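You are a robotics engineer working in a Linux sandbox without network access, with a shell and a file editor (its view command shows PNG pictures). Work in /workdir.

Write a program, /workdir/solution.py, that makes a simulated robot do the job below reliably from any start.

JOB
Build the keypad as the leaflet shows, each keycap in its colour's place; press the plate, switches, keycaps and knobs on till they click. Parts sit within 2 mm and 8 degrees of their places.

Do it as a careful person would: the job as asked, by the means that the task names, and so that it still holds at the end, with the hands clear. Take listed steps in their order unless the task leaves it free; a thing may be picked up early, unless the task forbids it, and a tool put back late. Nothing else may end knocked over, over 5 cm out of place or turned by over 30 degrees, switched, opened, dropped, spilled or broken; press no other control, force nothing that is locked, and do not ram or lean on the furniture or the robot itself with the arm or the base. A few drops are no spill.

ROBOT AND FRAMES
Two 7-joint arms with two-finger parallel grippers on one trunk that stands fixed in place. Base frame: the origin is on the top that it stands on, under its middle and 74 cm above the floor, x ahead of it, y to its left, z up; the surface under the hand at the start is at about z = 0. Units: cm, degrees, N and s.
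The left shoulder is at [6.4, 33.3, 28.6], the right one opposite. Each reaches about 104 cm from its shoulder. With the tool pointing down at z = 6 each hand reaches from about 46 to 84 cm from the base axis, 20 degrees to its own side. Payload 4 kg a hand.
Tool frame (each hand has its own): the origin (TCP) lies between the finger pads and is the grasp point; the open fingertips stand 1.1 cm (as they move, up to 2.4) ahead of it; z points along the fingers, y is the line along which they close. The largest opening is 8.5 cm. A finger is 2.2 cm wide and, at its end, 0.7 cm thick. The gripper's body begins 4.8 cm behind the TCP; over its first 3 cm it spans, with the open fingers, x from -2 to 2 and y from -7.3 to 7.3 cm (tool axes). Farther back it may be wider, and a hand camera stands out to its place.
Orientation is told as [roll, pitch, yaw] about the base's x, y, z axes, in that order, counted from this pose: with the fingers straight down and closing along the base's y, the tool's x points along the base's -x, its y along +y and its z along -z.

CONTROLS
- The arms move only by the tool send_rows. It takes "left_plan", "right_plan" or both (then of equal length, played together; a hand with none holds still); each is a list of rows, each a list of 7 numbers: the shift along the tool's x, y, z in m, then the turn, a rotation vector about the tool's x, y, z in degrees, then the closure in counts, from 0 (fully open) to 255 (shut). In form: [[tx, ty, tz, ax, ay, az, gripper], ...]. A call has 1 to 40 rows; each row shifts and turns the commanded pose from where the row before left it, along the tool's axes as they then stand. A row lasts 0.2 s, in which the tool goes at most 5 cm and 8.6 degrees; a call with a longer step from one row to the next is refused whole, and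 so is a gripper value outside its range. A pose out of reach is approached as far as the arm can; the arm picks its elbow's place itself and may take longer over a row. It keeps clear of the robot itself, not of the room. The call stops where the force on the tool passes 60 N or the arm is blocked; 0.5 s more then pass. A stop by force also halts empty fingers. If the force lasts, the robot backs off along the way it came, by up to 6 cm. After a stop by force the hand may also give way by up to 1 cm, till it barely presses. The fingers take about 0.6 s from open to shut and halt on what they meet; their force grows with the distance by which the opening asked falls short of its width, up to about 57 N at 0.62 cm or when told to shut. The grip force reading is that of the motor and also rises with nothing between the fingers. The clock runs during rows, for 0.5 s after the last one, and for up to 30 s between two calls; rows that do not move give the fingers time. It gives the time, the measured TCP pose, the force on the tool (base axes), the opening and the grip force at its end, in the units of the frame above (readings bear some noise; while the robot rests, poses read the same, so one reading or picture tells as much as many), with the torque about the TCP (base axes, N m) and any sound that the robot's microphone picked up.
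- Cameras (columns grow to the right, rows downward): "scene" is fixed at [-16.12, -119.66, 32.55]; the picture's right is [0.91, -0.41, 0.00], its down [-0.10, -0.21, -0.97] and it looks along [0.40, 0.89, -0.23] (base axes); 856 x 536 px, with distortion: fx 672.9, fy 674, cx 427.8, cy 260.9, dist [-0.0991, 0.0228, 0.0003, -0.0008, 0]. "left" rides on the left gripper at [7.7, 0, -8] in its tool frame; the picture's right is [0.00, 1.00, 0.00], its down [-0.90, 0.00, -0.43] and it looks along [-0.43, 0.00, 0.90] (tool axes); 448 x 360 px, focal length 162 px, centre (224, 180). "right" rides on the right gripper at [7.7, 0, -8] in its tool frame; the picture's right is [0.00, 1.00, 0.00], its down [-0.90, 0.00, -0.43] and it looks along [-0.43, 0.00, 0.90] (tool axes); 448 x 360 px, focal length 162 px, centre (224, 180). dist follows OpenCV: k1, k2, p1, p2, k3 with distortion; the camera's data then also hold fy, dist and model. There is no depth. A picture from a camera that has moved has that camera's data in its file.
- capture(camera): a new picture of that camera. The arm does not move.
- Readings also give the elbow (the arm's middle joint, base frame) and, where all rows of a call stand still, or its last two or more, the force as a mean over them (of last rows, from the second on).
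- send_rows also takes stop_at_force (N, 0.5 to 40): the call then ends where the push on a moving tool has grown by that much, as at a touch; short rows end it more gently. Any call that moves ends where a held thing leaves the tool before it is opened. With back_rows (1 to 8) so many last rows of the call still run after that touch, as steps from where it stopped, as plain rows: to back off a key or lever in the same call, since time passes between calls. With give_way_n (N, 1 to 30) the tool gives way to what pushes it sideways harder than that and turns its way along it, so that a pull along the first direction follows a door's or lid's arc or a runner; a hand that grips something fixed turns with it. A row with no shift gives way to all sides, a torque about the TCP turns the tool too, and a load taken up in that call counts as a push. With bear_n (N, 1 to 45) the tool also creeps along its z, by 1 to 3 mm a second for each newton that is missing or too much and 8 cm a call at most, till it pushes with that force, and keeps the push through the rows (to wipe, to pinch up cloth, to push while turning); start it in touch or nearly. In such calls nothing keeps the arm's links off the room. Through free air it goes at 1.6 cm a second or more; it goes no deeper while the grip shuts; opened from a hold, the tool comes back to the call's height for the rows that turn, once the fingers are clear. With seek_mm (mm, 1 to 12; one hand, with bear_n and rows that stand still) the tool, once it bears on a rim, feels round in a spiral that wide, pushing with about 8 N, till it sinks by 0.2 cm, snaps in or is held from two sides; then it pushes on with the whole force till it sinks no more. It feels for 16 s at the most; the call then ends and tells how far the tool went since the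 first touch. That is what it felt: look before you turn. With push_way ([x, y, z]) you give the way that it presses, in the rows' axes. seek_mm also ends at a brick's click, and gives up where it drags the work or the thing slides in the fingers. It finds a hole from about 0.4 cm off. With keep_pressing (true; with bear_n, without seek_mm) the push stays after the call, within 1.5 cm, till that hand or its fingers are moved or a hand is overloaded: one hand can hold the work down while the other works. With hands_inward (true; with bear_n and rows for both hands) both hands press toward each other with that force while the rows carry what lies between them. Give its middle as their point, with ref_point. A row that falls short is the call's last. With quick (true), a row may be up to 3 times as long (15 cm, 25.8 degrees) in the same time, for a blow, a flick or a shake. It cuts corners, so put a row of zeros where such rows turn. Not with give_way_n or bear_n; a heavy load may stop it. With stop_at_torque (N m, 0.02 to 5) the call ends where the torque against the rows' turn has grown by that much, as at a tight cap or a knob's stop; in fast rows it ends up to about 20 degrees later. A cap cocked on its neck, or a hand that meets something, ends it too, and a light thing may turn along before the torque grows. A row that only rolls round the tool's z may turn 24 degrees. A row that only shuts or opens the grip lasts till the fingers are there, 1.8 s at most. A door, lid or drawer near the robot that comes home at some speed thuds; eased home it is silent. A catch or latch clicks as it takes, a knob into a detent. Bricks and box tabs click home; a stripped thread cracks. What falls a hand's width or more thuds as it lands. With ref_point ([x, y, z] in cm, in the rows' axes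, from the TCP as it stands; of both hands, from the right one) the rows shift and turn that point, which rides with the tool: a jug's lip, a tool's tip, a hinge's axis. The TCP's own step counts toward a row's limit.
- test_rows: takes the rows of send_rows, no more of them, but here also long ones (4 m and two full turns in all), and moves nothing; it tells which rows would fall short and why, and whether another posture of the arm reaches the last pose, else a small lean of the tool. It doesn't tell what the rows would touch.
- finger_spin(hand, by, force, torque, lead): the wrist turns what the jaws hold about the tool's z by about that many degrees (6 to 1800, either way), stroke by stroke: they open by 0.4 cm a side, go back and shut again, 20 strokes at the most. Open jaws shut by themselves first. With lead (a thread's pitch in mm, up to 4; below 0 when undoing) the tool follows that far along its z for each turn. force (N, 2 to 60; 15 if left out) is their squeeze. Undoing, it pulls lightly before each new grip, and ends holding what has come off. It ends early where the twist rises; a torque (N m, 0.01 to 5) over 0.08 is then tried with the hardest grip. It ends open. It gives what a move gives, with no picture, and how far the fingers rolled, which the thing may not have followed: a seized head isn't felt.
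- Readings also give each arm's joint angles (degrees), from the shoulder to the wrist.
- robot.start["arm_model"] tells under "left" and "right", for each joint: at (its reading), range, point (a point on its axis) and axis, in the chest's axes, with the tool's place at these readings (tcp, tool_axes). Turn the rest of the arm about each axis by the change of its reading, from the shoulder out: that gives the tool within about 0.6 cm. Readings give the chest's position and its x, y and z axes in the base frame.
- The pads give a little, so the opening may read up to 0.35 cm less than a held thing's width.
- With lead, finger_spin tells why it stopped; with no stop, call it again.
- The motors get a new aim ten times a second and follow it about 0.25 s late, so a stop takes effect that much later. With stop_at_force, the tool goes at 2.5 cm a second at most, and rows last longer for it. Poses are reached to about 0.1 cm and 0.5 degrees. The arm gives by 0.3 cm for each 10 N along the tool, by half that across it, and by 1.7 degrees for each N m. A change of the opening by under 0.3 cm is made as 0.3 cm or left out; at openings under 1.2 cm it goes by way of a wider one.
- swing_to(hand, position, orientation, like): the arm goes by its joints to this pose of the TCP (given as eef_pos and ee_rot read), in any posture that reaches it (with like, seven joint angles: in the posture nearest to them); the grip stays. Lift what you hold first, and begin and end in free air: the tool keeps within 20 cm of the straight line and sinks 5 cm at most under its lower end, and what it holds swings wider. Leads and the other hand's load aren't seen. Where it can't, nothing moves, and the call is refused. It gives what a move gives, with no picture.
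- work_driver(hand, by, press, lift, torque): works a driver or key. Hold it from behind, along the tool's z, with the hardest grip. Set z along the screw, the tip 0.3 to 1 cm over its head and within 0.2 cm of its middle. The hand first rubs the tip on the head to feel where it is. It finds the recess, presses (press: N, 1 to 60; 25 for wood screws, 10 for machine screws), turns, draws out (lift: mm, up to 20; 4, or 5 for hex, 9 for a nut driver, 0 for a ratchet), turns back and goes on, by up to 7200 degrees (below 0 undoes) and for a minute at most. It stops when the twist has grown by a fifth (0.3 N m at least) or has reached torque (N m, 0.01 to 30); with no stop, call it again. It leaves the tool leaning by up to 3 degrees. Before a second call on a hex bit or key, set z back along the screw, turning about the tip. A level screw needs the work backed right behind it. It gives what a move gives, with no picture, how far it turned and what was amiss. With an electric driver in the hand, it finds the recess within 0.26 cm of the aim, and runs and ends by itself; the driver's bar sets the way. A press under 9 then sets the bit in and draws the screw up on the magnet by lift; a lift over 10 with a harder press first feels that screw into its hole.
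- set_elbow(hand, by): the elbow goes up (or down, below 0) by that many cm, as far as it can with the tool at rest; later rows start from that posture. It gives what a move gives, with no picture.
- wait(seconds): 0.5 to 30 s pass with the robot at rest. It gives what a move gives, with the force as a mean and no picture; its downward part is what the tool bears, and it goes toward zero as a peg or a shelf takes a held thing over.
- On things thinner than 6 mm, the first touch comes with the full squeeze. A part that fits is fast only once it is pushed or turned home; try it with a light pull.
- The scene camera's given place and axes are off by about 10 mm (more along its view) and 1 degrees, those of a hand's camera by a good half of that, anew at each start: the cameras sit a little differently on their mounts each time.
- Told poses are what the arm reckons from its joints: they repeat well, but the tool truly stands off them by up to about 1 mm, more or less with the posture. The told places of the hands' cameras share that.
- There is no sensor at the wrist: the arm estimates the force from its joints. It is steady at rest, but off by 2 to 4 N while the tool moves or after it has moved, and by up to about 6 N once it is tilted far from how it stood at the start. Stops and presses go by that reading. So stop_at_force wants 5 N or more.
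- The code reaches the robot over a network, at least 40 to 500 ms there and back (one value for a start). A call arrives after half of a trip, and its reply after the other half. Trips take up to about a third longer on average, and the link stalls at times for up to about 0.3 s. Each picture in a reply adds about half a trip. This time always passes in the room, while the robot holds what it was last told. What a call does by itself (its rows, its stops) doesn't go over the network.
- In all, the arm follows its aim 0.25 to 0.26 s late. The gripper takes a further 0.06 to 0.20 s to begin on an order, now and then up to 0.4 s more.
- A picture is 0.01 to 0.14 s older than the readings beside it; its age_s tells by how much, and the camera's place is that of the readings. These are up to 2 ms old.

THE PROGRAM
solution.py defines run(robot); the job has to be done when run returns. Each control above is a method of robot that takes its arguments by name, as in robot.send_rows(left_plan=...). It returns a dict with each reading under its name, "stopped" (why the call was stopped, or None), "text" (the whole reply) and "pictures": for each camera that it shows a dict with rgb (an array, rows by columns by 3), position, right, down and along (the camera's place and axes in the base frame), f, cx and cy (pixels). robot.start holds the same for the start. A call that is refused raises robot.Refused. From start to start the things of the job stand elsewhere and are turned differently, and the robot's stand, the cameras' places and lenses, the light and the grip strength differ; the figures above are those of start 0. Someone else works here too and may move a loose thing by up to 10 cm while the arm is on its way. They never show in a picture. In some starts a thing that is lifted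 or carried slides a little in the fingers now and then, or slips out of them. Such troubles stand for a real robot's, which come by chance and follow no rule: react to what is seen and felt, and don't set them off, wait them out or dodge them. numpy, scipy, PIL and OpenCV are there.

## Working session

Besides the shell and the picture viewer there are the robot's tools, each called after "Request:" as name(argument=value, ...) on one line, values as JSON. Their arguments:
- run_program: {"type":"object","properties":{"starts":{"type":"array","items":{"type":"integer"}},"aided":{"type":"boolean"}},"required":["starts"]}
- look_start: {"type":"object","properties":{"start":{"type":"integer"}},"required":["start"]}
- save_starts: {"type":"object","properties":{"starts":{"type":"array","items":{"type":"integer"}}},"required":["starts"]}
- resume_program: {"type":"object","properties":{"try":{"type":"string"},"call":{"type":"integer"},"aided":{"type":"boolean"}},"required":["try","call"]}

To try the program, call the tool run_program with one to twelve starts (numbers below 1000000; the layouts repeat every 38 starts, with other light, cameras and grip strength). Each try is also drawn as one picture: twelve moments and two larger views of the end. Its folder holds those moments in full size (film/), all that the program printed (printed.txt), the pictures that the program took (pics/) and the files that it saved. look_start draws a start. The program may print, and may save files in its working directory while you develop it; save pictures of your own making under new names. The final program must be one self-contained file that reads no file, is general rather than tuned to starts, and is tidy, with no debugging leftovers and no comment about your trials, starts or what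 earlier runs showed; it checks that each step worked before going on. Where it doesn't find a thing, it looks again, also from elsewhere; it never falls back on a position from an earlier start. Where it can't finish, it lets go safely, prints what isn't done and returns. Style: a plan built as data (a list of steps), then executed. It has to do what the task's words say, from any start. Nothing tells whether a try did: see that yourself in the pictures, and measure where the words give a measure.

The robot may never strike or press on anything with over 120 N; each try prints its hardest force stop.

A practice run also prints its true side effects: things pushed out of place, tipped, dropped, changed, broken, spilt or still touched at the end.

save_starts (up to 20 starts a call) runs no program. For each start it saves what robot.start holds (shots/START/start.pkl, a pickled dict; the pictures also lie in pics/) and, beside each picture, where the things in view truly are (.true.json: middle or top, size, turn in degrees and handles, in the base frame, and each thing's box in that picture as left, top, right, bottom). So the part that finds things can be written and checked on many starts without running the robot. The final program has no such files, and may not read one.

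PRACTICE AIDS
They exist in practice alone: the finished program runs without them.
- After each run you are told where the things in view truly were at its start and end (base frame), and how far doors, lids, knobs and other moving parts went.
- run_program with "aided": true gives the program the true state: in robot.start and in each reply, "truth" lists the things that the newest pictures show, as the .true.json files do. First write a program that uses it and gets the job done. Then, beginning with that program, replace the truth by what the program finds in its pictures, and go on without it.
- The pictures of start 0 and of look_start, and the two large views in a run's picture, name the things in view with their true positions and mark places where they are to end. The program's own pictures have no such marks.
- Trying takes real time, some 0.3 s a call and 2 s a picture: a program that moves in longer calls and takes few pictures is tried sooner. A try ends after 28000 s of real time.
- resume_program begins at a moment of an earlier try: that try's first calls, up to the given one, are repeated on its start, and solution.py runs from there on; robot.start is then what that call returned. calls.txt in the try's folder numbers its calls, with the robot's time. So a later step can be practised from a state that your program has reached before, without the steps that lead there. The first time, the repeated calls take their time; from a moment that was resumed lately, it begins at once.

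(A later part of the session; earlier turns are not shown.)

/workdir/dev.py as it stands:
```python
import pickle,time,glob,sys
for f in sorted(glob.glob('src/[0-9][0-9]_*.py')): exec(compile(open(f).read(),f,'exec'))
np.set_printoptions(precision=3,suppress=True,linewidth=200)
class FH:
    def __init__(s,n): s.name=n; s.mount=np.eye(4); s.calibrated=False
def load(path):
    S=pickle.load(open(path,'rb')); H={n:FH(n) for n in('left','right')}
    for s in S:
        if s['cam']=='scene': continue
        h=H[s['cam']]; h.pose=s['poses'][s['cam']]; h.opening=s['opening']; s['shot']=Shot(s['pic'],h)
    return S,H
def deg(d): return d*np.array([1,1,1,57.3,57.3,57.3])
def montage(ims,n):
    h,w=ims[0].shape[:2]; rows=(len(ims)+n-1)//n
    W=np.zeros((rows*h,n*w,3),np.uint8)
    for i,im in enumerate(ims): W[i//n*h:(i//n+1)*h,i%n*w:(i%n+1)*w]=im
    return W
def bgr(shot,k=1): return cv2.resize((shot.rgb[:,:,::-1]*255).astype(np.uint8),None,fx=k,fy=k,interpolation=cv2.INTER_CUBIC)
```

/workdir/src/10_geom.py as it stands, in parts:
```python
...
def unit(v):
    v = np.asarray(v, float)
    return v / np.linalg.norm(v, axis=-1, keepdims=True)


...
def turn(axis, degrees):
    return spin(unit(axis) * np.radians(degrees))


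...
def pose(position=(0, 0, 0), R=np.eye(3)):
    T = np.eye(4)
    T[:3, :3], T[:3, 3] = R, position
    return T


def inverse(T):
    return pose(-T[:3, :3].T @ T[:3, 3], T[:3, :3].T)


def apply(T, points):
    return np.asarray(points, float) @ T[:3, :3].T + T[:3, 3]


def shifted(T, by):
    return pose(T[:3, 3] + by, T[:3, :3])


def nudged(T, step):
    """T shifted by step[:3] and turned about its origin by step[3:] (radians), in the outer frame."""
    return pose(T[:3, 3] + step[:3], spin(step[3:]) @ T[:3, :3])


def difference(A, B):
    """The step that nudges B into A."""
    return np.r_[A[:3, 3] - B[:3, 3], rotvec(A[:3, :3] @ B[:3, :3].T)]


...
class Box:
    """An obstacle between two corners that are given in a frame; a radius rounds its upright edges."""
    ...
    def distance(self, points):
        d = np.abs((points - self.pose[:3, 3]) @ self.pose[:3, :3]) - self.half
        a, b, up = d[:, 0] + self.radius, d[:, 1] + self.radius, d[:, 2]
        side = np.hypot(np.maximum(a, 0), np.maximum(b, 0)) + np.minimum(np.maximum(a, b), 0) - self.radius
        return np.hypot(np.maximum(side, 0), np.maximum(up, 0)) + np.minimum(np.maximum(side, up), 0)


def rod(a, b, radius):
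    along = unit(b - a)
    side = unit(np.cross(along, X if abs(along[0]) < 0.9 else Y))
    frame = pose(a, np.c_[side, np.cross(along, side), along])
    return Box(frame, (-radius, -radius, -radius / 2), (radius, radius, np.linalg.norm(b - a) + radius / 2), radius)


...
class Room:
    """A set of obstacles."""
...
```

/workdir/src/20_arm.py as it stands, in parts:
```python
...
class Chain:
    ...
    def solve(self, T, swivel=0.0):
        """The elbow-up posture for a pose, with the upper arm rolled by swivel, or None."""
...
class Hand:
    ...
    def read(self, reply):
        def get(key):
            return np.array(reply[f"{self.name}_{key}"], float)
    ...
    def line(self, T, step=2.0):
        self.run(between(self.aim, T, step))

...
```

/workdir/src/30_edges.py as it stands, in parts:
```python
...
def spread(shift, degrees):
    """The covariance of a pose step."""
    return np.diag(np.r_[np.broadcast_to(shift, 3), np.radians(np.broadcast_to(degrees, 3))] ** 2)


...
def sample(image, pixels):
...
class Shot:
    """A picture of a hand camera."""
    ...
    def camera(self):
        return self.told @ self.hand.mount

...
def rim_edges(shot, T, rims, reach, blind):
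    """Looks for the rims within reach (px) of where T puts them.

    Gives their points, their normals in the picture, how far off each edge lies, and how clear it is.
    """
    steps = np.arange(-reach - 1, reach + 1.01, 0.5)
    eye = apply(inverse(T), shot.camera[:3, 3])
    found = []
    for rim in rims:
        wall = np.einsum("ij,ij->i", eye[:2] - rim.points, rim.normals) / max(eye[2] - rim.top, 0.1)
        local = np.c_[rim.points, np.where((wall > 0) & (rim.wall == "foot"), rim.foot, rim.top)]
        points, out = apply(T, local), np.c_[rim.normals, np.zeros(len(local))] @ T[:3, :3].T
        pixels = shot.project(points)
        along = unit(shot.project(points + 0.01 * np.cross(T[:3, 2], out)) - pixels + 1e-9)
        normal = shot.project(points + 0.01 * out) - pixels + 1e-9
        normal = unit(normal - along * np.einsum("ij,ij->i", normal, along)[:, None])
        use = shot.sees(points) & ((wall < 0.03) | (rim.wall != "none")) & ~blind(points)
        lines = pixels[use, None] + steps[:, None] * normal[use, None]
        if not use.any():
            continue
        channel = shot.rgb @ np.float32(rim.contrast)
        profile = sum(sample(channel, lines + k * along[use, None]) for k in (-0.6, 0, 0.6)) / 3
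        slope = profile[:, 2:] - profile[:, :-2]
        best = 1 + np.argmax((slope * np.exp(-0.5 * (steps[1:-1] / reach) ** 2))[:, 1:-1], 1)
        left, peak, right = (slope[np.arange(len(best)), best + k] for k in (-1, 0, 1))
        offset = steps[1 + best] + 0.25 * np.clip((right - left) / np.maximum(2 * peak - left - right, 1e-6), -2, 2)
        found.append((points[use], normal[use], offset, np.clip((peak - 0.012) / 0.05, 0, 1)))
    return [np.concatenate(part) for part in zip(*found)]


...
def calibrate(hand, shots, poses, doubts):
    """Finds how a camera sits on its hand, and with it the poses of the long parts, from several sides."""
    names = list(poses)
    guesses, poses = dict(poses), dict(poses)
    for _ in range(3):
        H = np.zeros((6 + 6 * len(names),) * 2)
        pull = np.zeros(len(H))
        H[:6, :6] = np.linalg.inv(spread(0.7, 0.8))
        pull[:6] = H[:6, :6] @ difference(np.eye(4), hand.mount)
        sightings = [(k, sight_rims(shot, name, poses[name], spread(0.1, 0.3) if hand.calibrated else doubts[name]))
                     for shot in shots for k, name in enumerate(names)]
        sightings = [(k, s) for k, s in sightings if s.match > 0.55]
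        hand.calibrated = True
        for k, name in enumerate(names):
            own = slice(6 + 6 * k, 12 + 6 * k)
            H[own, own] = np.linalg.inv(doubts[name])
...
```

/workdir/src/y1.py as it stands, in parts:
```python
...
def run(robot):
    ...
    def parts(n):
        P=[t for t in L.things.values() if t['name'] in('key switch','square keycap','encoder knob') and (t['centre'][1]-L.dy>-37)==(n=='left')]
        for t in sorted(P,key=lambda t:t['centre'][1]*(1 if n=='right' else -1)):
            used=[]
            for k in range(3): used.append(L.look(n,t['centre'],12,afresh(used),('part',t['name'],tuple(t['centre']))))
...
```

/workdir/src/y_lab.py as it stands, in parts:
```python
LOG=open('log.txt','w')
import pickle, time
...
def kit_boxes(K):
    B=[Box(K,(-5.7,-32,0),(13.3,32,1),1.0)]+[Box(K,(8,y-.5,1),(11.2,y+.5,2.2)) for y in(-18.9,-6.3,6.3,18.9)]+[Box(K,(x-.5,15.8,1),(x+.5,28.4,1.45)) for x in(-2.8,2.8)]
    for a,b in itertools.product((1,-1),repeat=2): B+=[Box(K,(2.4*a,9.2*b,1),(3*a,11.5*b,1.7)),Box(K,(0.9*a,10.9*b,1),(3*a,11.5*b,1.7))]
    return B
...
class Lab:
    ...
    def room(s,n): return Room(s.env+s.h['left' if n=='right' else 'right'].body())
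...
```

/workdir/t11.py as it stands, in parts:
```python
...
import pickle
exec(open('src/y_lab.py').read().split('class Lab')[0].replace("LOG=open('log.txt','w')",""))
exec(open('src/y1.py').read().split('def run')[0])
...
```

View /workdir/tmp/m.png

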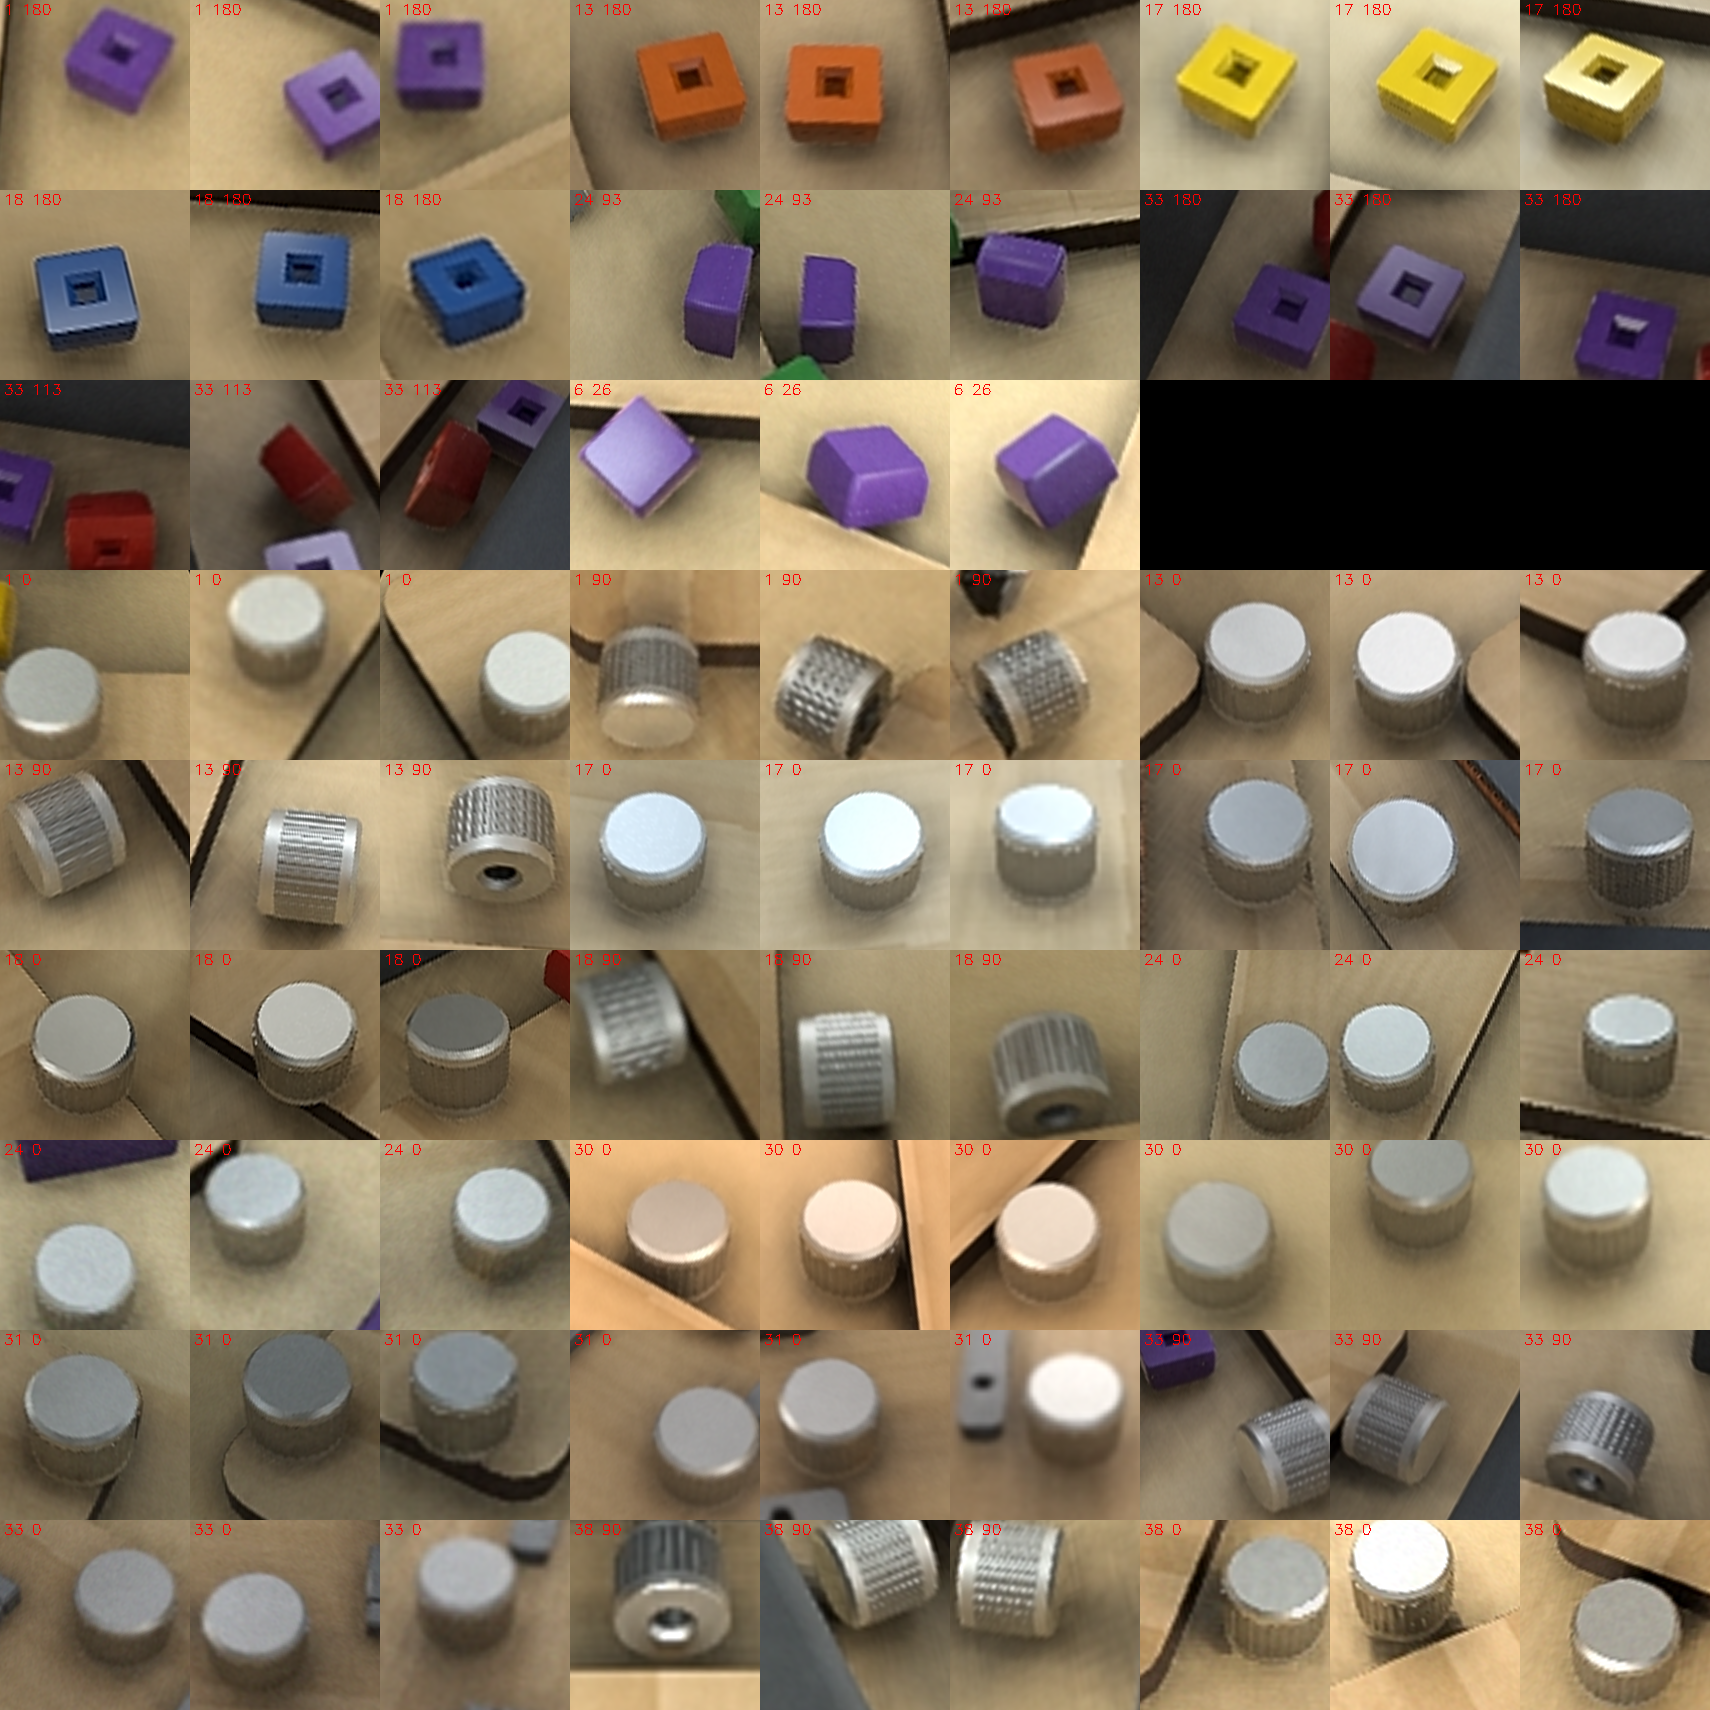

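```bash
cd /workdir && cat > mkcal.py <<'E'
from dev import *
out={}
for f in sorted(glob.glob('runs/01[56]_start*/shots.pkl')):
    st=int(f.split('start')[1].split('/')[0]); S,H=load(f); dy=5 if st==33 else 0
    P={'case':pose((21.7,-43+dy,1)),'circuit board':pose((31.3,-30.4+dy,2.2)),'plate':pose((31.3,-55.6+dy,2.2))}
    D={k:spread((.3,.3,.04),(.1,.1,1)) for k in P}; out[st]={}
    for n in('right','left'):
        t=time.time()
        Q,ss=calibrate(H[n],[s['shot'] for s in S if s['cam']==n and s['tag'] in('cal','survey')],P,D)
        out[st][n]=H[n].mount
        print(st,n,len(ss),deg(difference(H[n].mount,np.eye(4))).round(2),[deg(difference(Q[k],P[k]))[[0,1,2,5]].round(2) for k in P][:2],round(time.time()-t,1))
pickle.dump(out,open('tmp/mounts.pkl','wb'))
E
./py mkcal.py
cat >> dev.py <<'E'
def dataset(st):
    f=glob.glob('runs/01[56]_start%d/shots.pkl'%st)[0]
    S=pickle.load(open(f,'rb')); H={n:FH(n) for n in('left','right')}; M=pickle.load(open('tmp/mounts.pkl','rb'))[st]
    for n in H: H[n].mount=M[n]; H[n].calibrated=True
    for s in S:
        h=H[s['cam']]; h.pose=s['poses'][s['cam']]; h.opening=s['opening']; s['shot']=Shot(s['pic'],h)
    return S,H
STARTS=[1,5,6,13,17,18,24,30,31,33,38]
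def groups(S):
    G={}
    for s in S:
        if isinstance(s['tag'],tuple): G.setdefault(s['tag'],[]).append(s)
    out=[]
    for tag,ss in G.items():
        T=[[t for t in s['truth'] if t['name']==tag[1] and np.linalg.norm(np.subtract(t['centre'],tag[2]))<.5] for s in ss]
        if all(T): out.append((T[-1][0],[s['shot'] for s in ss]))
    return out
E
```

```text
1 right 27 [-0.11 -0.5  -1.21  0.38 -0.03 -0.55] [array([-0.05,  0.  , -0.04, -0.04]), array([-0.  ,  0.03, -0.02, -0.03])] 1.3
1 left 18 [ 0.18  0.58 -0.14 -0.37 -0.58  0.02] [array([-0.12,  0.  ,  0.  ,  0.02]), array([-0.09,  0.  , -0.02, -0.01])] 0.9
13 right 29 [ 0.23  0.24  0.21 -0.21 -0.03 -0.23] [array([-0.01, -0.03, -0.01,  0.02]), array([ 0.01, -0.01, -0.01,  0.04])] 1.5
13 left 19 [-0.16  0.01  0.66 -0.07  0.21  0.42] [array([ 0.16, -0.04, -0.01,  0.02]), array([ 0.18, -0.01, -0.02, -0.03])] 1.0
17 right 30 [-0.12 -0.19 -0.22  0.15  0.49 -0.06] [array([-0.  ,  0.  , -0.  , -0.05]), array([ 0.02,  0.01, -0.01, -0.02])] 1.4
17 left 20 [ 0.21 -0.07  0.45 -0.82 -0.03  0.02] [array([-0.1 , -0.03, -0.  ,  0.04]), array([-0.09,  0.  , -0.02,  0.  ])] 0.9
18 right 31 [-0.22 -0.15 -0.4  -0.13  0.57 -0.59] [array([-0.01, -0.03,  0.01,  0.02]), array([-0.  , -0.02,  0.01,  0.  ])] 1.7
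18 left 19 [-0.86 -0.34  0.37 -0.44 -0.39 -0.08] [array([-0.04, -0.04, -0.03,  0.04]), array([ 0.02,  0.01, -0.02, -0.01])] 0.8
24 right 30 [ 0.39 -0.05 -1.53 -0.26 -0.25 -0.43] [array([-0.01,  0.03,  0.01, -0.03]), array([ 0.01,  0.05,  0.  , -0.01])] 1.6
24 left 20 [-0.77 -0.11 -0.74 -0.31  0.25  0.05] [array([-0.03, -0.12, -0.03,  0.1 ]), array([ 0.01, -0.07, -0.01,  0.05])] 1.0
30 right 30 [ 0.08  0.2  -0.32  0.38 -0.09 -0.54] [array([-0.01,  0.05, -0.01,  0.05]), array([-0.  ,  0.08, -0.02,  0.04])] 1.9
30 left 19 [-0.53 -0.62  0.3  -0.03  0.19 -0.36] [array([-0.08, -0.13, -0.03,  0.12]), array([-0.03, -0.07, -0.  ,  0.01])] 1.4
31 right 29 [-0.2  -0.46  0.37  0.4   0.05 -0.32] [array([-0.05,  0.01,  0.01, -0.03]), array([-0.03,  0.04, -0.  , -0.02])] 2.2
31 left 21 [ 0.53 -0.33 -0.72  0.12  0.37 -0.48] [array([-0.09, -0.16, -0.05, -0.02]), array([-0.03, -0.1 , -0.  , -0.06])] 1.3
33 right 30 [ 0.3   0.35 -1.52 -0.12  0.79 -0.26] [array([ 0.01,  0.05,  0.01, -0.03]), array([ 0.03,  0.05,  0.  , -0.05])] 1.9
33 left 22 [-0.13 -0.33 -0.55  0.   -0.06  0.06] [array([-0.11,  0.03, -0.03,  0.05]), array([-0.06,  0.06,  0.01, -0.01])] 0.9
38 right 29 [ 0.07 -0.49  1.55 -0.5   0.   -0.17] [array([-0.03, -0.04, -0.01,  0.04]), array([-0.01, -0.02, -0.01, -0.04])] 2.2
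38 left 19 [ 0.65 -0.5   0.05 -0.35  0.32  0.19] [array([ 0.02, -0.03, -0.  ,  0.03]), array([ 0.04,  0.03, -0.03,  0.03])] 1.5
5 right 30 [ 0.53 -0.02  0.68  0.1   0.02  0.18] [array([-0.04, -0.03, -0.02, -0.  ]), array([-0.01, -0.03, -0.01, -0.  ])] 1.4
5 left 18 [-0.49  0.06  0.81  0.17  0.    0.17] [array([ 0.07, -0.02, -0.01, -0.03]), array([ 0.12,  0.01, -0.01, -0.04])] 0.9
6 right 29 [-0.25 -0.02  0.46 -0.11 -0.22  0.64] [array([-0.06,  0.05, -0.01, -0.01]), array([-0.02,  0.04,  0.  , -0.05])] 2.3
6 left 20 [-0.06  0.57 -0.28  0.7   0.2   0.46] [array([ 0.03, -0.04, -0.01,  0.02]), array([0.05, 0.  , 0.01, 0.01])] 1.3
```

```bash
cd /workdir && sed -i 's/H\[:6, :6\] = np.linalg.inv(spread(0.7, 0.8))/H[:6, :6] = np.linalg.inv(spread((0.6, 0.6, 1.2), 0.8))/' src/30_edges.py && cat > src/40_parts.py <<'E'
# ---------------------------------------------------------------- the small parts, and their poses in pictures

class Kind:
    """The shape of a small part: a stack of bands round its z axis, about the middle of its height.

    profile lists (half width, height over the origin, paint of the band that ends there) from the bottom up.
    """

    def __init__(self, name, sides, profile):
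        self.name, self.sides = name, sides
        halves, heights = np.array([ring[:2] for ring in profile]).T
        self.half, self.low, self.high = halves.max(), heights.min(), heights.max()
        angles = 2 * np.pi * (np.arange(sides + 1) - 0.5) / sides
        ring = np.c_[np.cos(angles), np.sin(angles)] / np.cos(np.pi / sides) ** (1 if sides == 4 else 0.5)
        rings = np.array([np.c_[ring * half, np.full(sides + 1, z)] for half, z in zip(halves, heights)])
        self.quads = np.stack([rings[:-1, :-1], rings[:-1, 1:], rings[1:, 1:], rings[1:, :-1]], 2).reshape(-1, 4, 3)
        self.normals = unit(np.cross(self.quads[:, 2] - self.quads[:, 0], self.quads[:, 3] - self.quads[:, 1]))
        self.points = rings.reshape(-1, 3)
        band, side = np.divmod(np.arange(len(self.quads)), sides)
        flat = np.abs(self.normals[:, 2]) > 0.999
        _, first, facet = np.unique(band * sides + np.where(flat, 0, side), return_index=True, return_inverse=True)
        self.facet = facet + 1          # each flat piece has one colour; 0 is the background
        self.paints = np.array([""] + [profile[b + 1][2] for b in band[first]])
        self.facet_normals = np.vstack([np.zeros(3), self.normals[first]])

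    def symmetric(self, T, like):
        """The pose nearest to like in which the part looks as it does in T."""
        R = T[:3, :3].T @ like[:3, :3]
        roll = np.degrees(np.arctan2(R[1, 0] - R[0, 1], R[0, 0] + R[1, 1]))
        return T @ pose(R=turn(Z, 90 * round(roll / 90) if self.sides == 4 else roll))

    def drawn(self, T, lens, size, fine):
        """The facet at each point of a square picture, fine times finer than its pixels. T is in the camera."""
        eye = apply(inverse(T), np.zeros(3))
        shown = np.flatnonzero(np.einsum("ij,ij->i", eye - self.quads[:, 0], self.normals) > 0)
        z = self.quads[shown][:, (0, 2), 2]
        shown = shown[np.argsort(-np.maximum(np.maximum(z.min(1) - eye[2], eye[2] - z.max(1)), 0), kind="stable")]
        local = apply(T, self.quads[shown])
        pixels = np.round(16 * (fine * (lens * local[..., :2] / local[..., 2:] + size / 2) - 0.5)).astype(np.int32)
        image = np.zeros((size * fine,) * 2, np.uint8)
        for quad, facet in zip(pixels, self.facet[shown].tolist()):
            cv2.fillConvexPoly(image, quad, facet, shift=4)
        return image


SWITCH = Kind("switch", 4, [
    (0, -0.925, ""), (0.17, -0.925, "black"), (0.17, -0.595, "black"), (0.58, -0.595, "black"),
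    (0.7, -0.40, "black"), (0.7, -0.095, "black"), (0.78, -0.095, "white"), (0.78, -0.015, "white"),
    (0.72, -0.015, "white"), (0.55, 0.565, "white"), (0.3, 0.565, "white"), (0.17, 0.565, "red"),
    (0.17, 0.925, "red"), (0, 0.925, "red")])
KEYCAP = Kind("keycap", 4, [
    (0, -0.4, ""), (0.22, -0.4, "socket"), (0.35, -0.55, "socket"), (0.9, -0.55, "own"),
    (0.88, -0.05, "own"), (0.63, 0.55, "own"), (0, 0.55, "own")])
KNOB = Kind("knob", 16, [
    (0, -0.8, ""), (0.3, -0.8, "black"), (0.42, -0.85, "socket"), (0.97, -0.85, "metal"), (0.97, -0.62, "metal"),
    (1.0, -0.62, "knurl"), (1.0, 0.5, "knurl"), (0.97, 0.5, "knurl"), (0.97, 0.72, "metal"), (0.86, 0.85, "metal"),
    (0, 0.85, "metal")])


def blurred(image, sigma):
    return cv2.GaussianBlur(image, (0, 0), sigma).reshape(image.shape)


def slopes(image):
    """The gradient of a picture (rows x columns x channels x 2)."""
    return np.stack([cv2.Sobel(image, -1, *way, scale=0.125).reshape(image.shape) for way in ((1, 0), (0, 1))], -1)


class Patch:
    """The piece of a picture round a point, as a camera would see it that is aimed at that point."""

    SCALE = 14.0        # pixels a cm

    def __init__(self, shot, point, size):
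        self.shot, self.size = shot, size
        eye = shot.camera[:3, 3]
        along = unit(point - eye)
        right = unit(np.cross(shot.camera[:3, 1], along))
        self.camera = pose(eye, np.c_[right, np.cross(along, right), along])
        self.depth = np.linalg.norm(point - eye)
        self.lens = self.SCALE * self.depth
        ticks = (np.arange(size) + 0.5 - size / 2) / self.SCALE
        self.local = np.stack([*np.meshgrid(ticks, ticks), np.full((size, size), self.depth)], -1)
        pixels = shot.project(apply(self.camera, self.local))
        self.rgb, self.free = sample(shot.rgb, pixels), np.float32(sample(shot.free, pixels) > 0.99)

    def project(self, points):
        local = apply(inverse(self.camera), points)
        return self.lens * local[..., :2] / local[..., 2:] + (self.size - 1) / 2

    def explain(self, kind, T, room):
        """Draws a part over the background round it, with the colours that suit the picture best.

        Gives that drawing's slopes, what it leaves unexplained, the weight of each pixel, the points that
        the pixels show, and how much of the picture's edges it explains.
        """
        n, fine = self.size, 3
        local = inverse(self.camera) @ T
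        labels = kind.drawn(local, self.lens, n, fine)
        cells = labels.reshape(n, fine, n, fine).transpose(0, 2, 1, 3).reshape(n * n, -1)
        count = len(kind.paints)
        cover = np.bincount((np.arange(n * n)[:, None] * count + cells).ravel(), minlength=n * n * count)
        cover = cover.reshape(n, n, count)
        facets = 1 + np.flatnonzero(cover.sum((0, 1))[1:])
        cover = blurred(np.float32(cover[..., facets]) / fine ** 2, 0.85)
        inside = cover.sum(2, keepdims=True)
        middle = labels[1::fine, 1::fine]
        first = np.searchsorted(kind.facet, np.maximum(middle, 1))
        normals, anchors = kind.normals[first] @ local[:3, :3].T, apply(local, kind.quads[first, 0])
        far = np.clip((normals * anchors).sum(2) / np.minimum((normals * self.local).sum(2), -1e-3),
                      *(local[2, 3] + np.array([-1.2, 1.2])) / self.depth)
        far = (blurred(far * (middle > 0), 0.8) + 1e-3 * local[2, 3] / self.depth) / (
            blurred(1.0 * (middle > 0), 0.8) + 1e-3)
        points = apply(self.camera, self.local * far[..., None])
        weight = self.free * (inside[..., 0] > 0.02)
        weight[weight > 0] = ~room.hides(self.camera[:3, 3], points[weight > 0], 0.3)
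        outside = (self.free[..., None] * np.exp(-inside / 0.03)).astype(np.float32)
        ground = (blurred(self.rgb * outside, 1.6) + 1e-3 * blurred(self.rgb * outside, 5) + 1e-9) / (
            blurred(outside, 1.6) + 1e-3 * blurred(outside, 5) + 2e-9)
        A = cover[weight > 0]
        same = np.float32(kind.paints[facets][:, None] == kind.paints[facets])
        ridge = 0.3 * (np.eye(len(facets)) - same / same.sum(1)) + 1e-4 * np.eye(len(facets))
        colours = np.linalg.solve(A.T @ A + ridge, A.T @ (self.rgb - (1 - inside) * ground)[weight > 0])
        colours = np.clip(colours, 0, 1.05).astype(np.float32)
        misfit = self.rgb - (1 - inside) * ground - cover @ colours
        drawn = slopes(cover @ colours) - slopes(inside) * ground[..., None]
        seen = slopes(self.rgb)
        grain = (0.012 + 0.02 * np.median(self.rgb)) ** 2
        gain = np.log((grain + (seen ** 2).sum((2, 3))) / (grain + ((seen - drawn) ** 2).sum((2, 3))))
        return drawn, misfit, weight, points, (gain * weight).sum() / self.SCALE ** 2


@dataclass
class Fit:
    """The pose of a small part, and how well it explains the pictures."""
    pose: np.ndarray
    gains: np.ndarray = None
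    score: float = 0.0


def refine(kind, shots, guess, doubt, room, rounds=8):
    """Fits a small part to several pictures, each of which may be off by the error of its told pose."""
    patches = [Patch(shot, guess[:3, 3], 48) for shot in shots]
    T, offsets, gains = guess, np.zeros((len(shots), 2)), np.zeros(len(shots))
    prior = np.linalg.inv(doubt)
    for _ in range(rounds):
        H = np.diag(np.r_[np.zeros(6), np.full(offsets.size, 1 / 0.04 ** 2)])
        H[:6, :6] = prior
        pull = np.r_[prior @ difference(guess, T), -offsets.ravel() / 0.04 ** 2]
        for k, patch in enumerate(patches):
            across = patch.camera[:3, :2]
            drawn, misfit, weight, points, gains[k] = patch.explain(kind, shifted(T, across @ offsets[k]), room)
            use = weight > 0
            if use.sum() < 30:
                continue
            push = -patch.SCALE * drawn[use] @ across.T
            J = np.zeros((use.sum(), 3, len(H)))
            J[..., :3], J[..., 3:6] = push, np.cross((points[use] - T[:3, 3])[:, None], push)
            J[..., 6 + 2 * k:8 + 2 * k] = push @ across
            error = (misfit[use] ** 2).mean(1)
            noise = 2 * np.median(error) + 0.01 ** 2
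            trust = np.repeat(1 / (noise + error / 3) / 12, 3)
            J = J.reshape(-1, len(H))
            H, pull = H + J.T @ (J * trust[:, None]), pull + J.T @ (trust * misfit[use].ravel())
        step = np.linalg.solve(H, pull)
        step *= min(1.4, 0.15 / np.linalg.norm(step[:6]))
        T, offsets = nudged(T, step[:6]), offsets + step[6:].reshape(-1, 2)
        if np.linalg.norm(step[:6]) < 0.006:
            break
    return Fit(T, gains)
E
python3 - <<'E'
s=open('/workdir/src/10_geom.py').read()
s=s.replace('''        return np.hypot(np.maximum(side, 0), np.maximum(up, 0)) + np.minimum(np.maximum(side, up), 0)
''','''        return np.hypot(np.maximum(side, 0), np.maximum(up, 0)) + np.minimum(np.maximum(side, up), 0)

    def entry(self, eye, rays):
        """How far along each ray from eye the box begins; infinite where the ray misses it."""
        eye, rays = (eye - self.pose[:3, 3]) @ self.pose[:3, :3], rays @ self.pose[:3, :3] + 1e-9
        ends = np.stack([(-self.half - eye) / rays, (self.half - eye) / rays])
        enter, leave = ends.min(0).max(-1), ends.max(0).min(-1)
        return np.where((enter < leave) & (leave > 0), enter, np.inf)
''')
s=s.rstrip('\n')+'''

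    def hides(self, eye, points, slack):
        """Which points lie more than slack behind an obstacle, as seen from eye."""
        hidden = np.zeros(len(points), bool)
        if len(points):
            ends = np.vstack([points, eye])
            rays, lengths = unit(points - eye), np.linalg.norm(points - eye, axis=1)
            for i in np.flatnonzero((ends.min(0) < self.high).all(1) & (self.low < ends.max(0)).all(1)):
                hidden |= self.things[i].entry(eye, rays) < lengths - slack
        return hidden


'''
open('/workdir/src/10_geom.py','w').write(s)
E
cat >> dev.py <<'E'
exec(open('src/y_lab.py').read().split('def env')[0].replace("LOG=open('log.txt','w')",""))
np.set_printoptions(precision=2,suppress=True,linewidth=200)
def kitroom(st):
    K=pose((21.7,-43+(5 if st==33 else 0),0))
    return Room(kit_boxes(K)+[Box(K,(-2.3,-10.8,1),(2.3,10.8,2.2)),Box(K,(7.4,1.9,2.2),(11.8,23.3,2.36)),Box(K,(7.3,-23.4,2.2),(11.9,-1.8,2.72))])
def overlay(kind,shot,T,size=56,k=3,lines=True):
    p=Patch(shot,T[:3,3],size); im=cv2.resize((p.rgb[:,:,::-1]*(.4+.6*p.free[...,None])*255).astype(np.uint8),None,fx=k,fy=k,interpolation=cv2.INTER_CUBIC)
    L=kind.drawn(inverse(p.camera)@T,p.lens,size,k); e=np.zeros(L.shape,bool); e[1:]|=L[1:]!=L[:-1]; e[:,1:]|=L[:,1:]!=L[:,:-1]
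    if kind.sides>4:
        B=np.array([0]+[np.flatnonzero(kind.facet==f)[0]//kind.sides+1 for f in range(1,len(kind.paints))])[L]; e[:]=0; e[1:]|=B[1:]!=B[:-1]; e[:,1:]|=B[:,1:]!=B[:,:-1]
    if lines: im[e]=(im[e]*.5+np.array([255,255,0])*.5).astype(np.uint8)
    return im
KINDS={'key switch':SWITCH,'square keycap':KEYCAP,'encoder knob':KNOB}
E
cat > t13.py <<'E'
from dev import *
ims=[]
for st in (5,31):
    S,H=dataset(st); room=kitroom(st)
    for t,shots in groups(S):
        if t['tilt']>0: continue
        kind=KINDS[t['name']]; G=pose(t['centre'],turn(Z,t['yaw']))
        c=time.time(); f=refine(kind,shots,nudged(G,np.array([.1,-.1,.05,.05,.05,.12])),spread(.5,20),room,12)
        print(st,kind.name,len(shots),deg(difference(kind.symmetric(f.pose,G),G)),f.pose[2,3].round(2),f.gains,round(time.time()-c,2))
        ims+=[overlay(kind,s,f.pose) for s in (shots*3)[:3]]
cv2.imwrite('tmp/m.png',montage(ims[:54],9))
E
./py t13.py
```

```text
5 keycap 3 [-0.02 -0.06  0.11 11.18 11.29 -0.54] 0.71 [1.6  1.52 1.17] 0.1
5 knob 3 [-0.04 -0.07 -0.01  2.88  4.98 -0.  ] 0.89 [2.9  4.72 2.12] 0.1
5 keycap 3 [ 0.   -0.07  0.04  4.43  2.47  1.21] 1.64 [2.33 0.67 1.54] 0.05
5 keycap 3 [ 0.03 -0.06  0.01  6.99 -1.18  0.46] 1.61 [0.61 2.75 2.64] 0.06
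5 keycap 3 [ 0.08  0.   -0.05  7.77  0.88 -1.41] 1.55 [1.65 1.04 2.57] 0.09
5 keycap 3 [ 0.   -0.12  0.06  8.38  1.76  3.91] 1.66 [0.99 0.79 2.8 ] 0.09
5 switch 3 [-0.03 -0.02 -0.02  1.11 -0.66  0.41] 1.88 [4.35 3.23 3.03] 0.11
5 switch 3 [ 0.08  0.05 -0.03  1.39  1.8  -0.25] 0.87 [3.17 3.57 3.18] 0.08
5 switch 3 [ 0.11  0.   -0.    0.05 -1.14 -0.61] 1.9 [3.83 3.48 3.7 ] 0.05
5 switch 3 [ 0.09  0.01 -0.    1.15  0.54  1.19] 1.9 [3.52 3.64 3.42] 0.05
5 keycap 3 [ 0.13 -0.04  0.11 11.02  1.76  2.36] 1.71 [1.81 2.01 2.13] 0.06
31 keycap 3 [ 0.07 -0.03  0.02  4.35  5.66  0.9 ] 0.62 [1.38 1.36 1.1 ] 0.05
31 keycap 3 [ 0.06  0.03  0.07  5.21  5.52 -2.33] 0.67 [2.13 1.97 2.36] 0.06
31 knob 3 [-0.03  0.01 -0.01  3.67  1.49  0.  ] 1.89 [1.72 2.49 4.1 ] 0.16
31 keycap 3 [-0.04 -0.02  0.07  3.34  1.42  0.7 ] 1.67 [2.24 1.26 2.66] 0.09
31 keycap 3 [-0.01  0.01  0.1   5.76  4.33 -0.45] 1.7 [1.67 2.24 2.69] 0.07
31 keycap 3 [ 0.   -0.01  0.11  5.02 10.28 -0.16] 1.71 [0.11 2.69 0.88] 0.07
31 switch 3 [-0.03  0.03  0.03 -1.    0.61  0.33] 1.93 [3.   3.79 2.84] 0.09
31 switch 3 [ 0.01 -0.02 -0.    1.89 -0.78 -0.9 ] 0.9 [3.37 3.56 3.9 ] 0.07
31 switch 3 [-0.   -0.04  0.01  1.56 -0.27 -1.37] 1.91 [3.97 3.84 3.52] 0.07
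31 knob 3 [-0.02 -0.09  0.04  1.89  2.86  0.  ] 1.94 [4.57 4.76 7.15] 0.15
31 switch 3 [-0.04 -0.07  0.05  4.55 -0.3   0.06] 1.95 [4.07 4.16 2.92] 0.07
31 keycap 3 [ 0.03 -0.08 -0.01  0.1  23.27  0.5 ] 1.59 [1.36 1.07 1.38] 0.08
```

View /workdir/tmp/m.png

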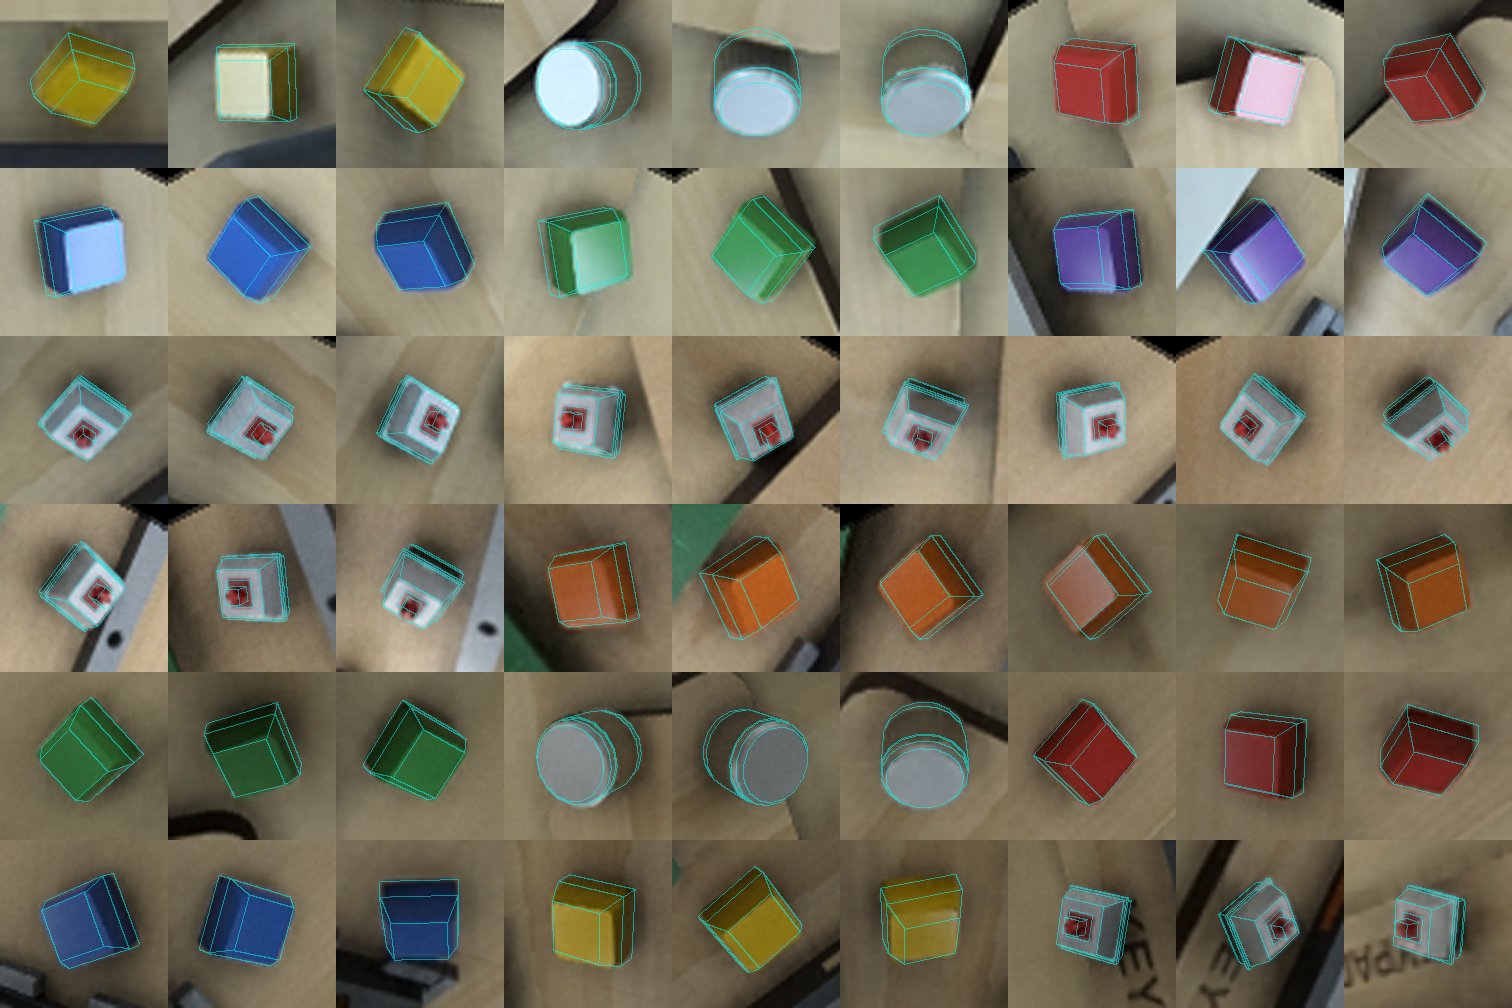

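```bash
cd /workdir && cat > t14.py <<'E'
from dev import *
D=[]
for st in STARTS:
    S,H=dataset(st); room=kitroom(st)
    for t,shots in groups(S):
        if t['tilt']in(0,180) and t['name']=='square keycap' and len(shots)>=3:
            c=np.array(t['centre']); c[2]=round(c[2]-.55)+.55
            if t['tilt']==180:
                best=max((refine(KEYCAP,shots,pose(c,turn(Z,y)@turn(X,180)),spread((.3,.3,.02),(.1,.1,20)),room) for y in range(0,90,15)),key=lambda f:f.gains.sum())
                D.append((shots,best.pose,room))
            elif len(D)%1==0 and st in(5,13,17,24,6): D.append((shots,pose(c,turn(Z,t['yaw'])),room))
print(len(D))
def mk(p): return Kind('k',4,[(0,p[6],''),(p[4],p[6],'socket'),(p[5],-.55,'socket'),(p[0],-.55,'own'),(p[1],p[2],'own'),(p[3],p[7],'own'),(0,p[7],'own')])
def val(p):
    k=mk(p); return np.mean([refine(k,s,G,spread((.3,.3,.02),(.1,.1,5)),r,3).gains.mean() for s,G,r in D])
p=np.array([.88,.86,.05,.68,.22,.35,-.4,.55]); best=val(p); print(best)
for step in(.04,.02,.02,.01):
    for i in range(len(p)):
        for sg in(1,-1):
            ok=False
            while True:
                q=p.copy(); q[i]+=sg*step*(3 if i in(2,6) else 1); v=val(q)
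                if v>best: best,p,ok=v,q,True
                else: break
            if ok: break
    print(step,p,best,flush=True)
E
time ./py t14.py
```

```text
30
2.632510745194223
0.04 [ 0.88  0.86  0.41  0.76  0.22  0.35 -0.4   0.55] 3.1652966928150925
0.02 [ 0.86  0.82  0.05  0.74  0.22  0.37 -0.4   0.57] 3.607167834954129
0.02 [ 0.88  0.84  0.05  0.74  0.22  0.37 -0.4   0.53] 3.733861391908593
0.01 [ 0.88  0.84  0.05  0.75  0.22  0.37 -0.43  0.53] 3.7534829378955896
real	0m54.995s
user	0m54.576s
sys	0m0.587s
```

```bash
cd /workdir && python3 - <<'E'
s=open('/workdir/src/40_parts.py').read()
s=s.replace('''(0, -0.4, ""), (0.22, -0.4, "socket"), (0.35, -0.55, "socket"), (0.9, -0.55, "own"),
    (0.88, -0.05, "own"), (0.63, 0.55, "own"), (0, 0.55, "own")])''','''(0, -0.42, ""), (0.22, -0.42, "socket"), (0.37, -0.55, "socket"), (0.88, -0.55, "own"),
    (0.83, 0.25, "own"), (0.74, 0.54, "own"), (0, 0.54, "own")])''')
open('/workdir/src/40_parts.py','w').write(s)
E
cat > t15.py <<'E'
from dev import *
rows={}
for st in STARTS:
    S,H=dataset(st); room=kitroom(st)
    for t,shots in groups(S):
        if t['tilt']>0: continue
        kind=KINDS[t['name']]; G=pose(t['centre'],turn(Z,t['yaw']))
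        f=refine(kind,shots,G,spread((.3,.3,.05),(.3,.3,5)),room,6)
        for s in shots:
            p=Patch(s,f.pose[:3,3],64); L=kind.drawn(inverse(p.camera)@f.pose,p.lens,64,1)
            pp=kind.paints[L]; bg=(ndimage.distance_transform_edt(L==0)>3)&(p.free>0)
            for paint in set(pp.ravel()):
                m=bg if paint=='' else ndimage.binary_erosion(pp==paint)&(p.free>0)
                if m.sum()>3: rows.setdefault((kind.name if paint else '',paint),[]).append((st,s.hand.name,np.median(p.rgb[m],0),np.median(p.rgb[bg],0)))
pickle.dump(rows,open('tmp/cols.pkl','wb'))
import matplotlib; matplotlib.use('Agg'); import matplotlib.pyplot as plt
fig,ax=plt.subplots(1,3,figsize=(19,8))
for (k,p),R in rows.items():
    c=np.array([r[2] for r in R]); b=np.array([r[3] for r in R]); l=np.log(c+.03); lb=np.log(b+.03)
    mk={'':'.','white':'s','black':'x','red':'^','own':'o','metal':'D','knurl':'+'}.get(p,'*')
    ax[0].scatter(l[:,0]-l[:,1],l[:,2]-l[:,1],c=c,marker=mk,s=22)
    d=l-lb
    if p: ax[1].scatter(d[:,0]-d[:,1],d[:,2]-d[:,1],c=c,marker=mk,s=22); ax[2].scatter(d[:,2]-d[:,0],d.mean(1),c=c,marker=mk,s=22)
for a in ax: a.grid(); a.set_facecolor('#dff')
ax[2].set_xlim(-1,1.2)
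plt.tight_layout(); plt.savefig('tmp/m.png',dpi=90)
E
./py t15.py
```

```text
Traceback (most recent call last):
  File "/workdir/t15.py", line 16, in <module>
    import matplotlib; matplotlib.use('Agg'); import matplotlib.pyplot as plt
    ^^^^^^^^^^^^^^^^^
ModuleNotFoundError: No module named 'matplotlib'
```

```bash
cd /workdir && cat > t16.py <<'E'
from dev import *
rows=pickle.load(open('tmp/cols.pkl','rb'))
def panel(xr,yr):
    im=np.full((620,620,3),(255,250,225),np.uint8)
    def px(x,y): return int((x-xr[0])/(xr[1]-xr[0])*620),int(620-(y-yr[0])/(yr[1]-yr[0])*620)
    for v in np.arange(-3,3.1,.5):
        cv2.line(im,px(v,-9),px(v,9),(200,200,200) if v else (90,90,90)); cv2.line(im,px(-9,v),px(9,v),(200,200,200) if v else (90,90,90))
    return im,px
A=[panel((-1.5,2),(-2.5,1.5)),panel((-1.5,2),(-2.5,1.5)),panel((-1,1.2),(-2,1))]
for (k,p),R in rows.items():
    c=np.array([r[2] for r in R]); b=np.array([r[3] for r in R]); l=np.log(c+.03); lb=np.log(b+.03); d=l-lb
    mk={'':cv2.MARKER_STAR,'white':cv2.MARKER_SQUARE,'black':cv2.MARKER_TILTED_CROSS,'red':cv2.MARKER_TRIANGLE_UP,'own':cv2.MARKER_DIAMOND,'metal':cv2.MARKER_TRIANGLE_DOWN,'knurl':cv2.MARKER_CROSS}.get(p,0)
    for i in range(len(c)):
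        col=tuple(int(v) for v in c[i,::-1]*230)
        cv2.drawMarker(A[0][0],A[0][1](l[i,0]-l[i,1],l[i,2]-l[i,1]),col,mk,6)
        if p: cv2.drawMarker(A[1][0],A[1][1](d[i,0]-d[i,1],d[i,2]-d[i,1]),col,mk,6); cv2.drawMarker(A[2][0],A[2][1](d[i,2]-d[i,0],d[i].mean()),col,mk,6)
    print(k,p,len(c),'blueness',np.percentile(d[:,2]-d[:,0],[2,10,50,90,98]),'lum',np.percentile(d.mean(1),[2,10,50,90,98]))
cv2.imwrite('tmp/m.png',np.hstack([a[0] for a in A]))
E
./py t16.py
```

```text
  351 blueness [0. 0. 0. 0. 0.] lum [0. 0. 0. 0. 0.]
keycap own 162 blueness [-1.47 -1.2   0.03  1.16  1.47] lum [-0.84 -0.68 -0.38  0.03  0.29]
knob knurl 48 blueness [-0.14 -0.07 -0.01  0.05  0.07] lum [-0.88 -0.76 -0.54 -0.37 -0.28]
knob metal 48 blueness [0.28 0.32 0.4  0.43 0.45] lum [0.05 0.1  0.32 0.49 0.62]
switch white 141 blueness [0.21 0.25 0.32 0.39 0.41] lum [-0.35 -0.19  0.02  0.22  0.33]
switch red 141 blueness [-0.8  -0.7  -0.44 -0.26 -0.15] lum [-0.74 -0.67 -0.54 -0.37 -0.27]
switch black 27 blueness [-0.41 -0.29 -0.07  0.06  0.09] lum [-1.71 -1.61 -1.27 -0.86 -0.78]
```

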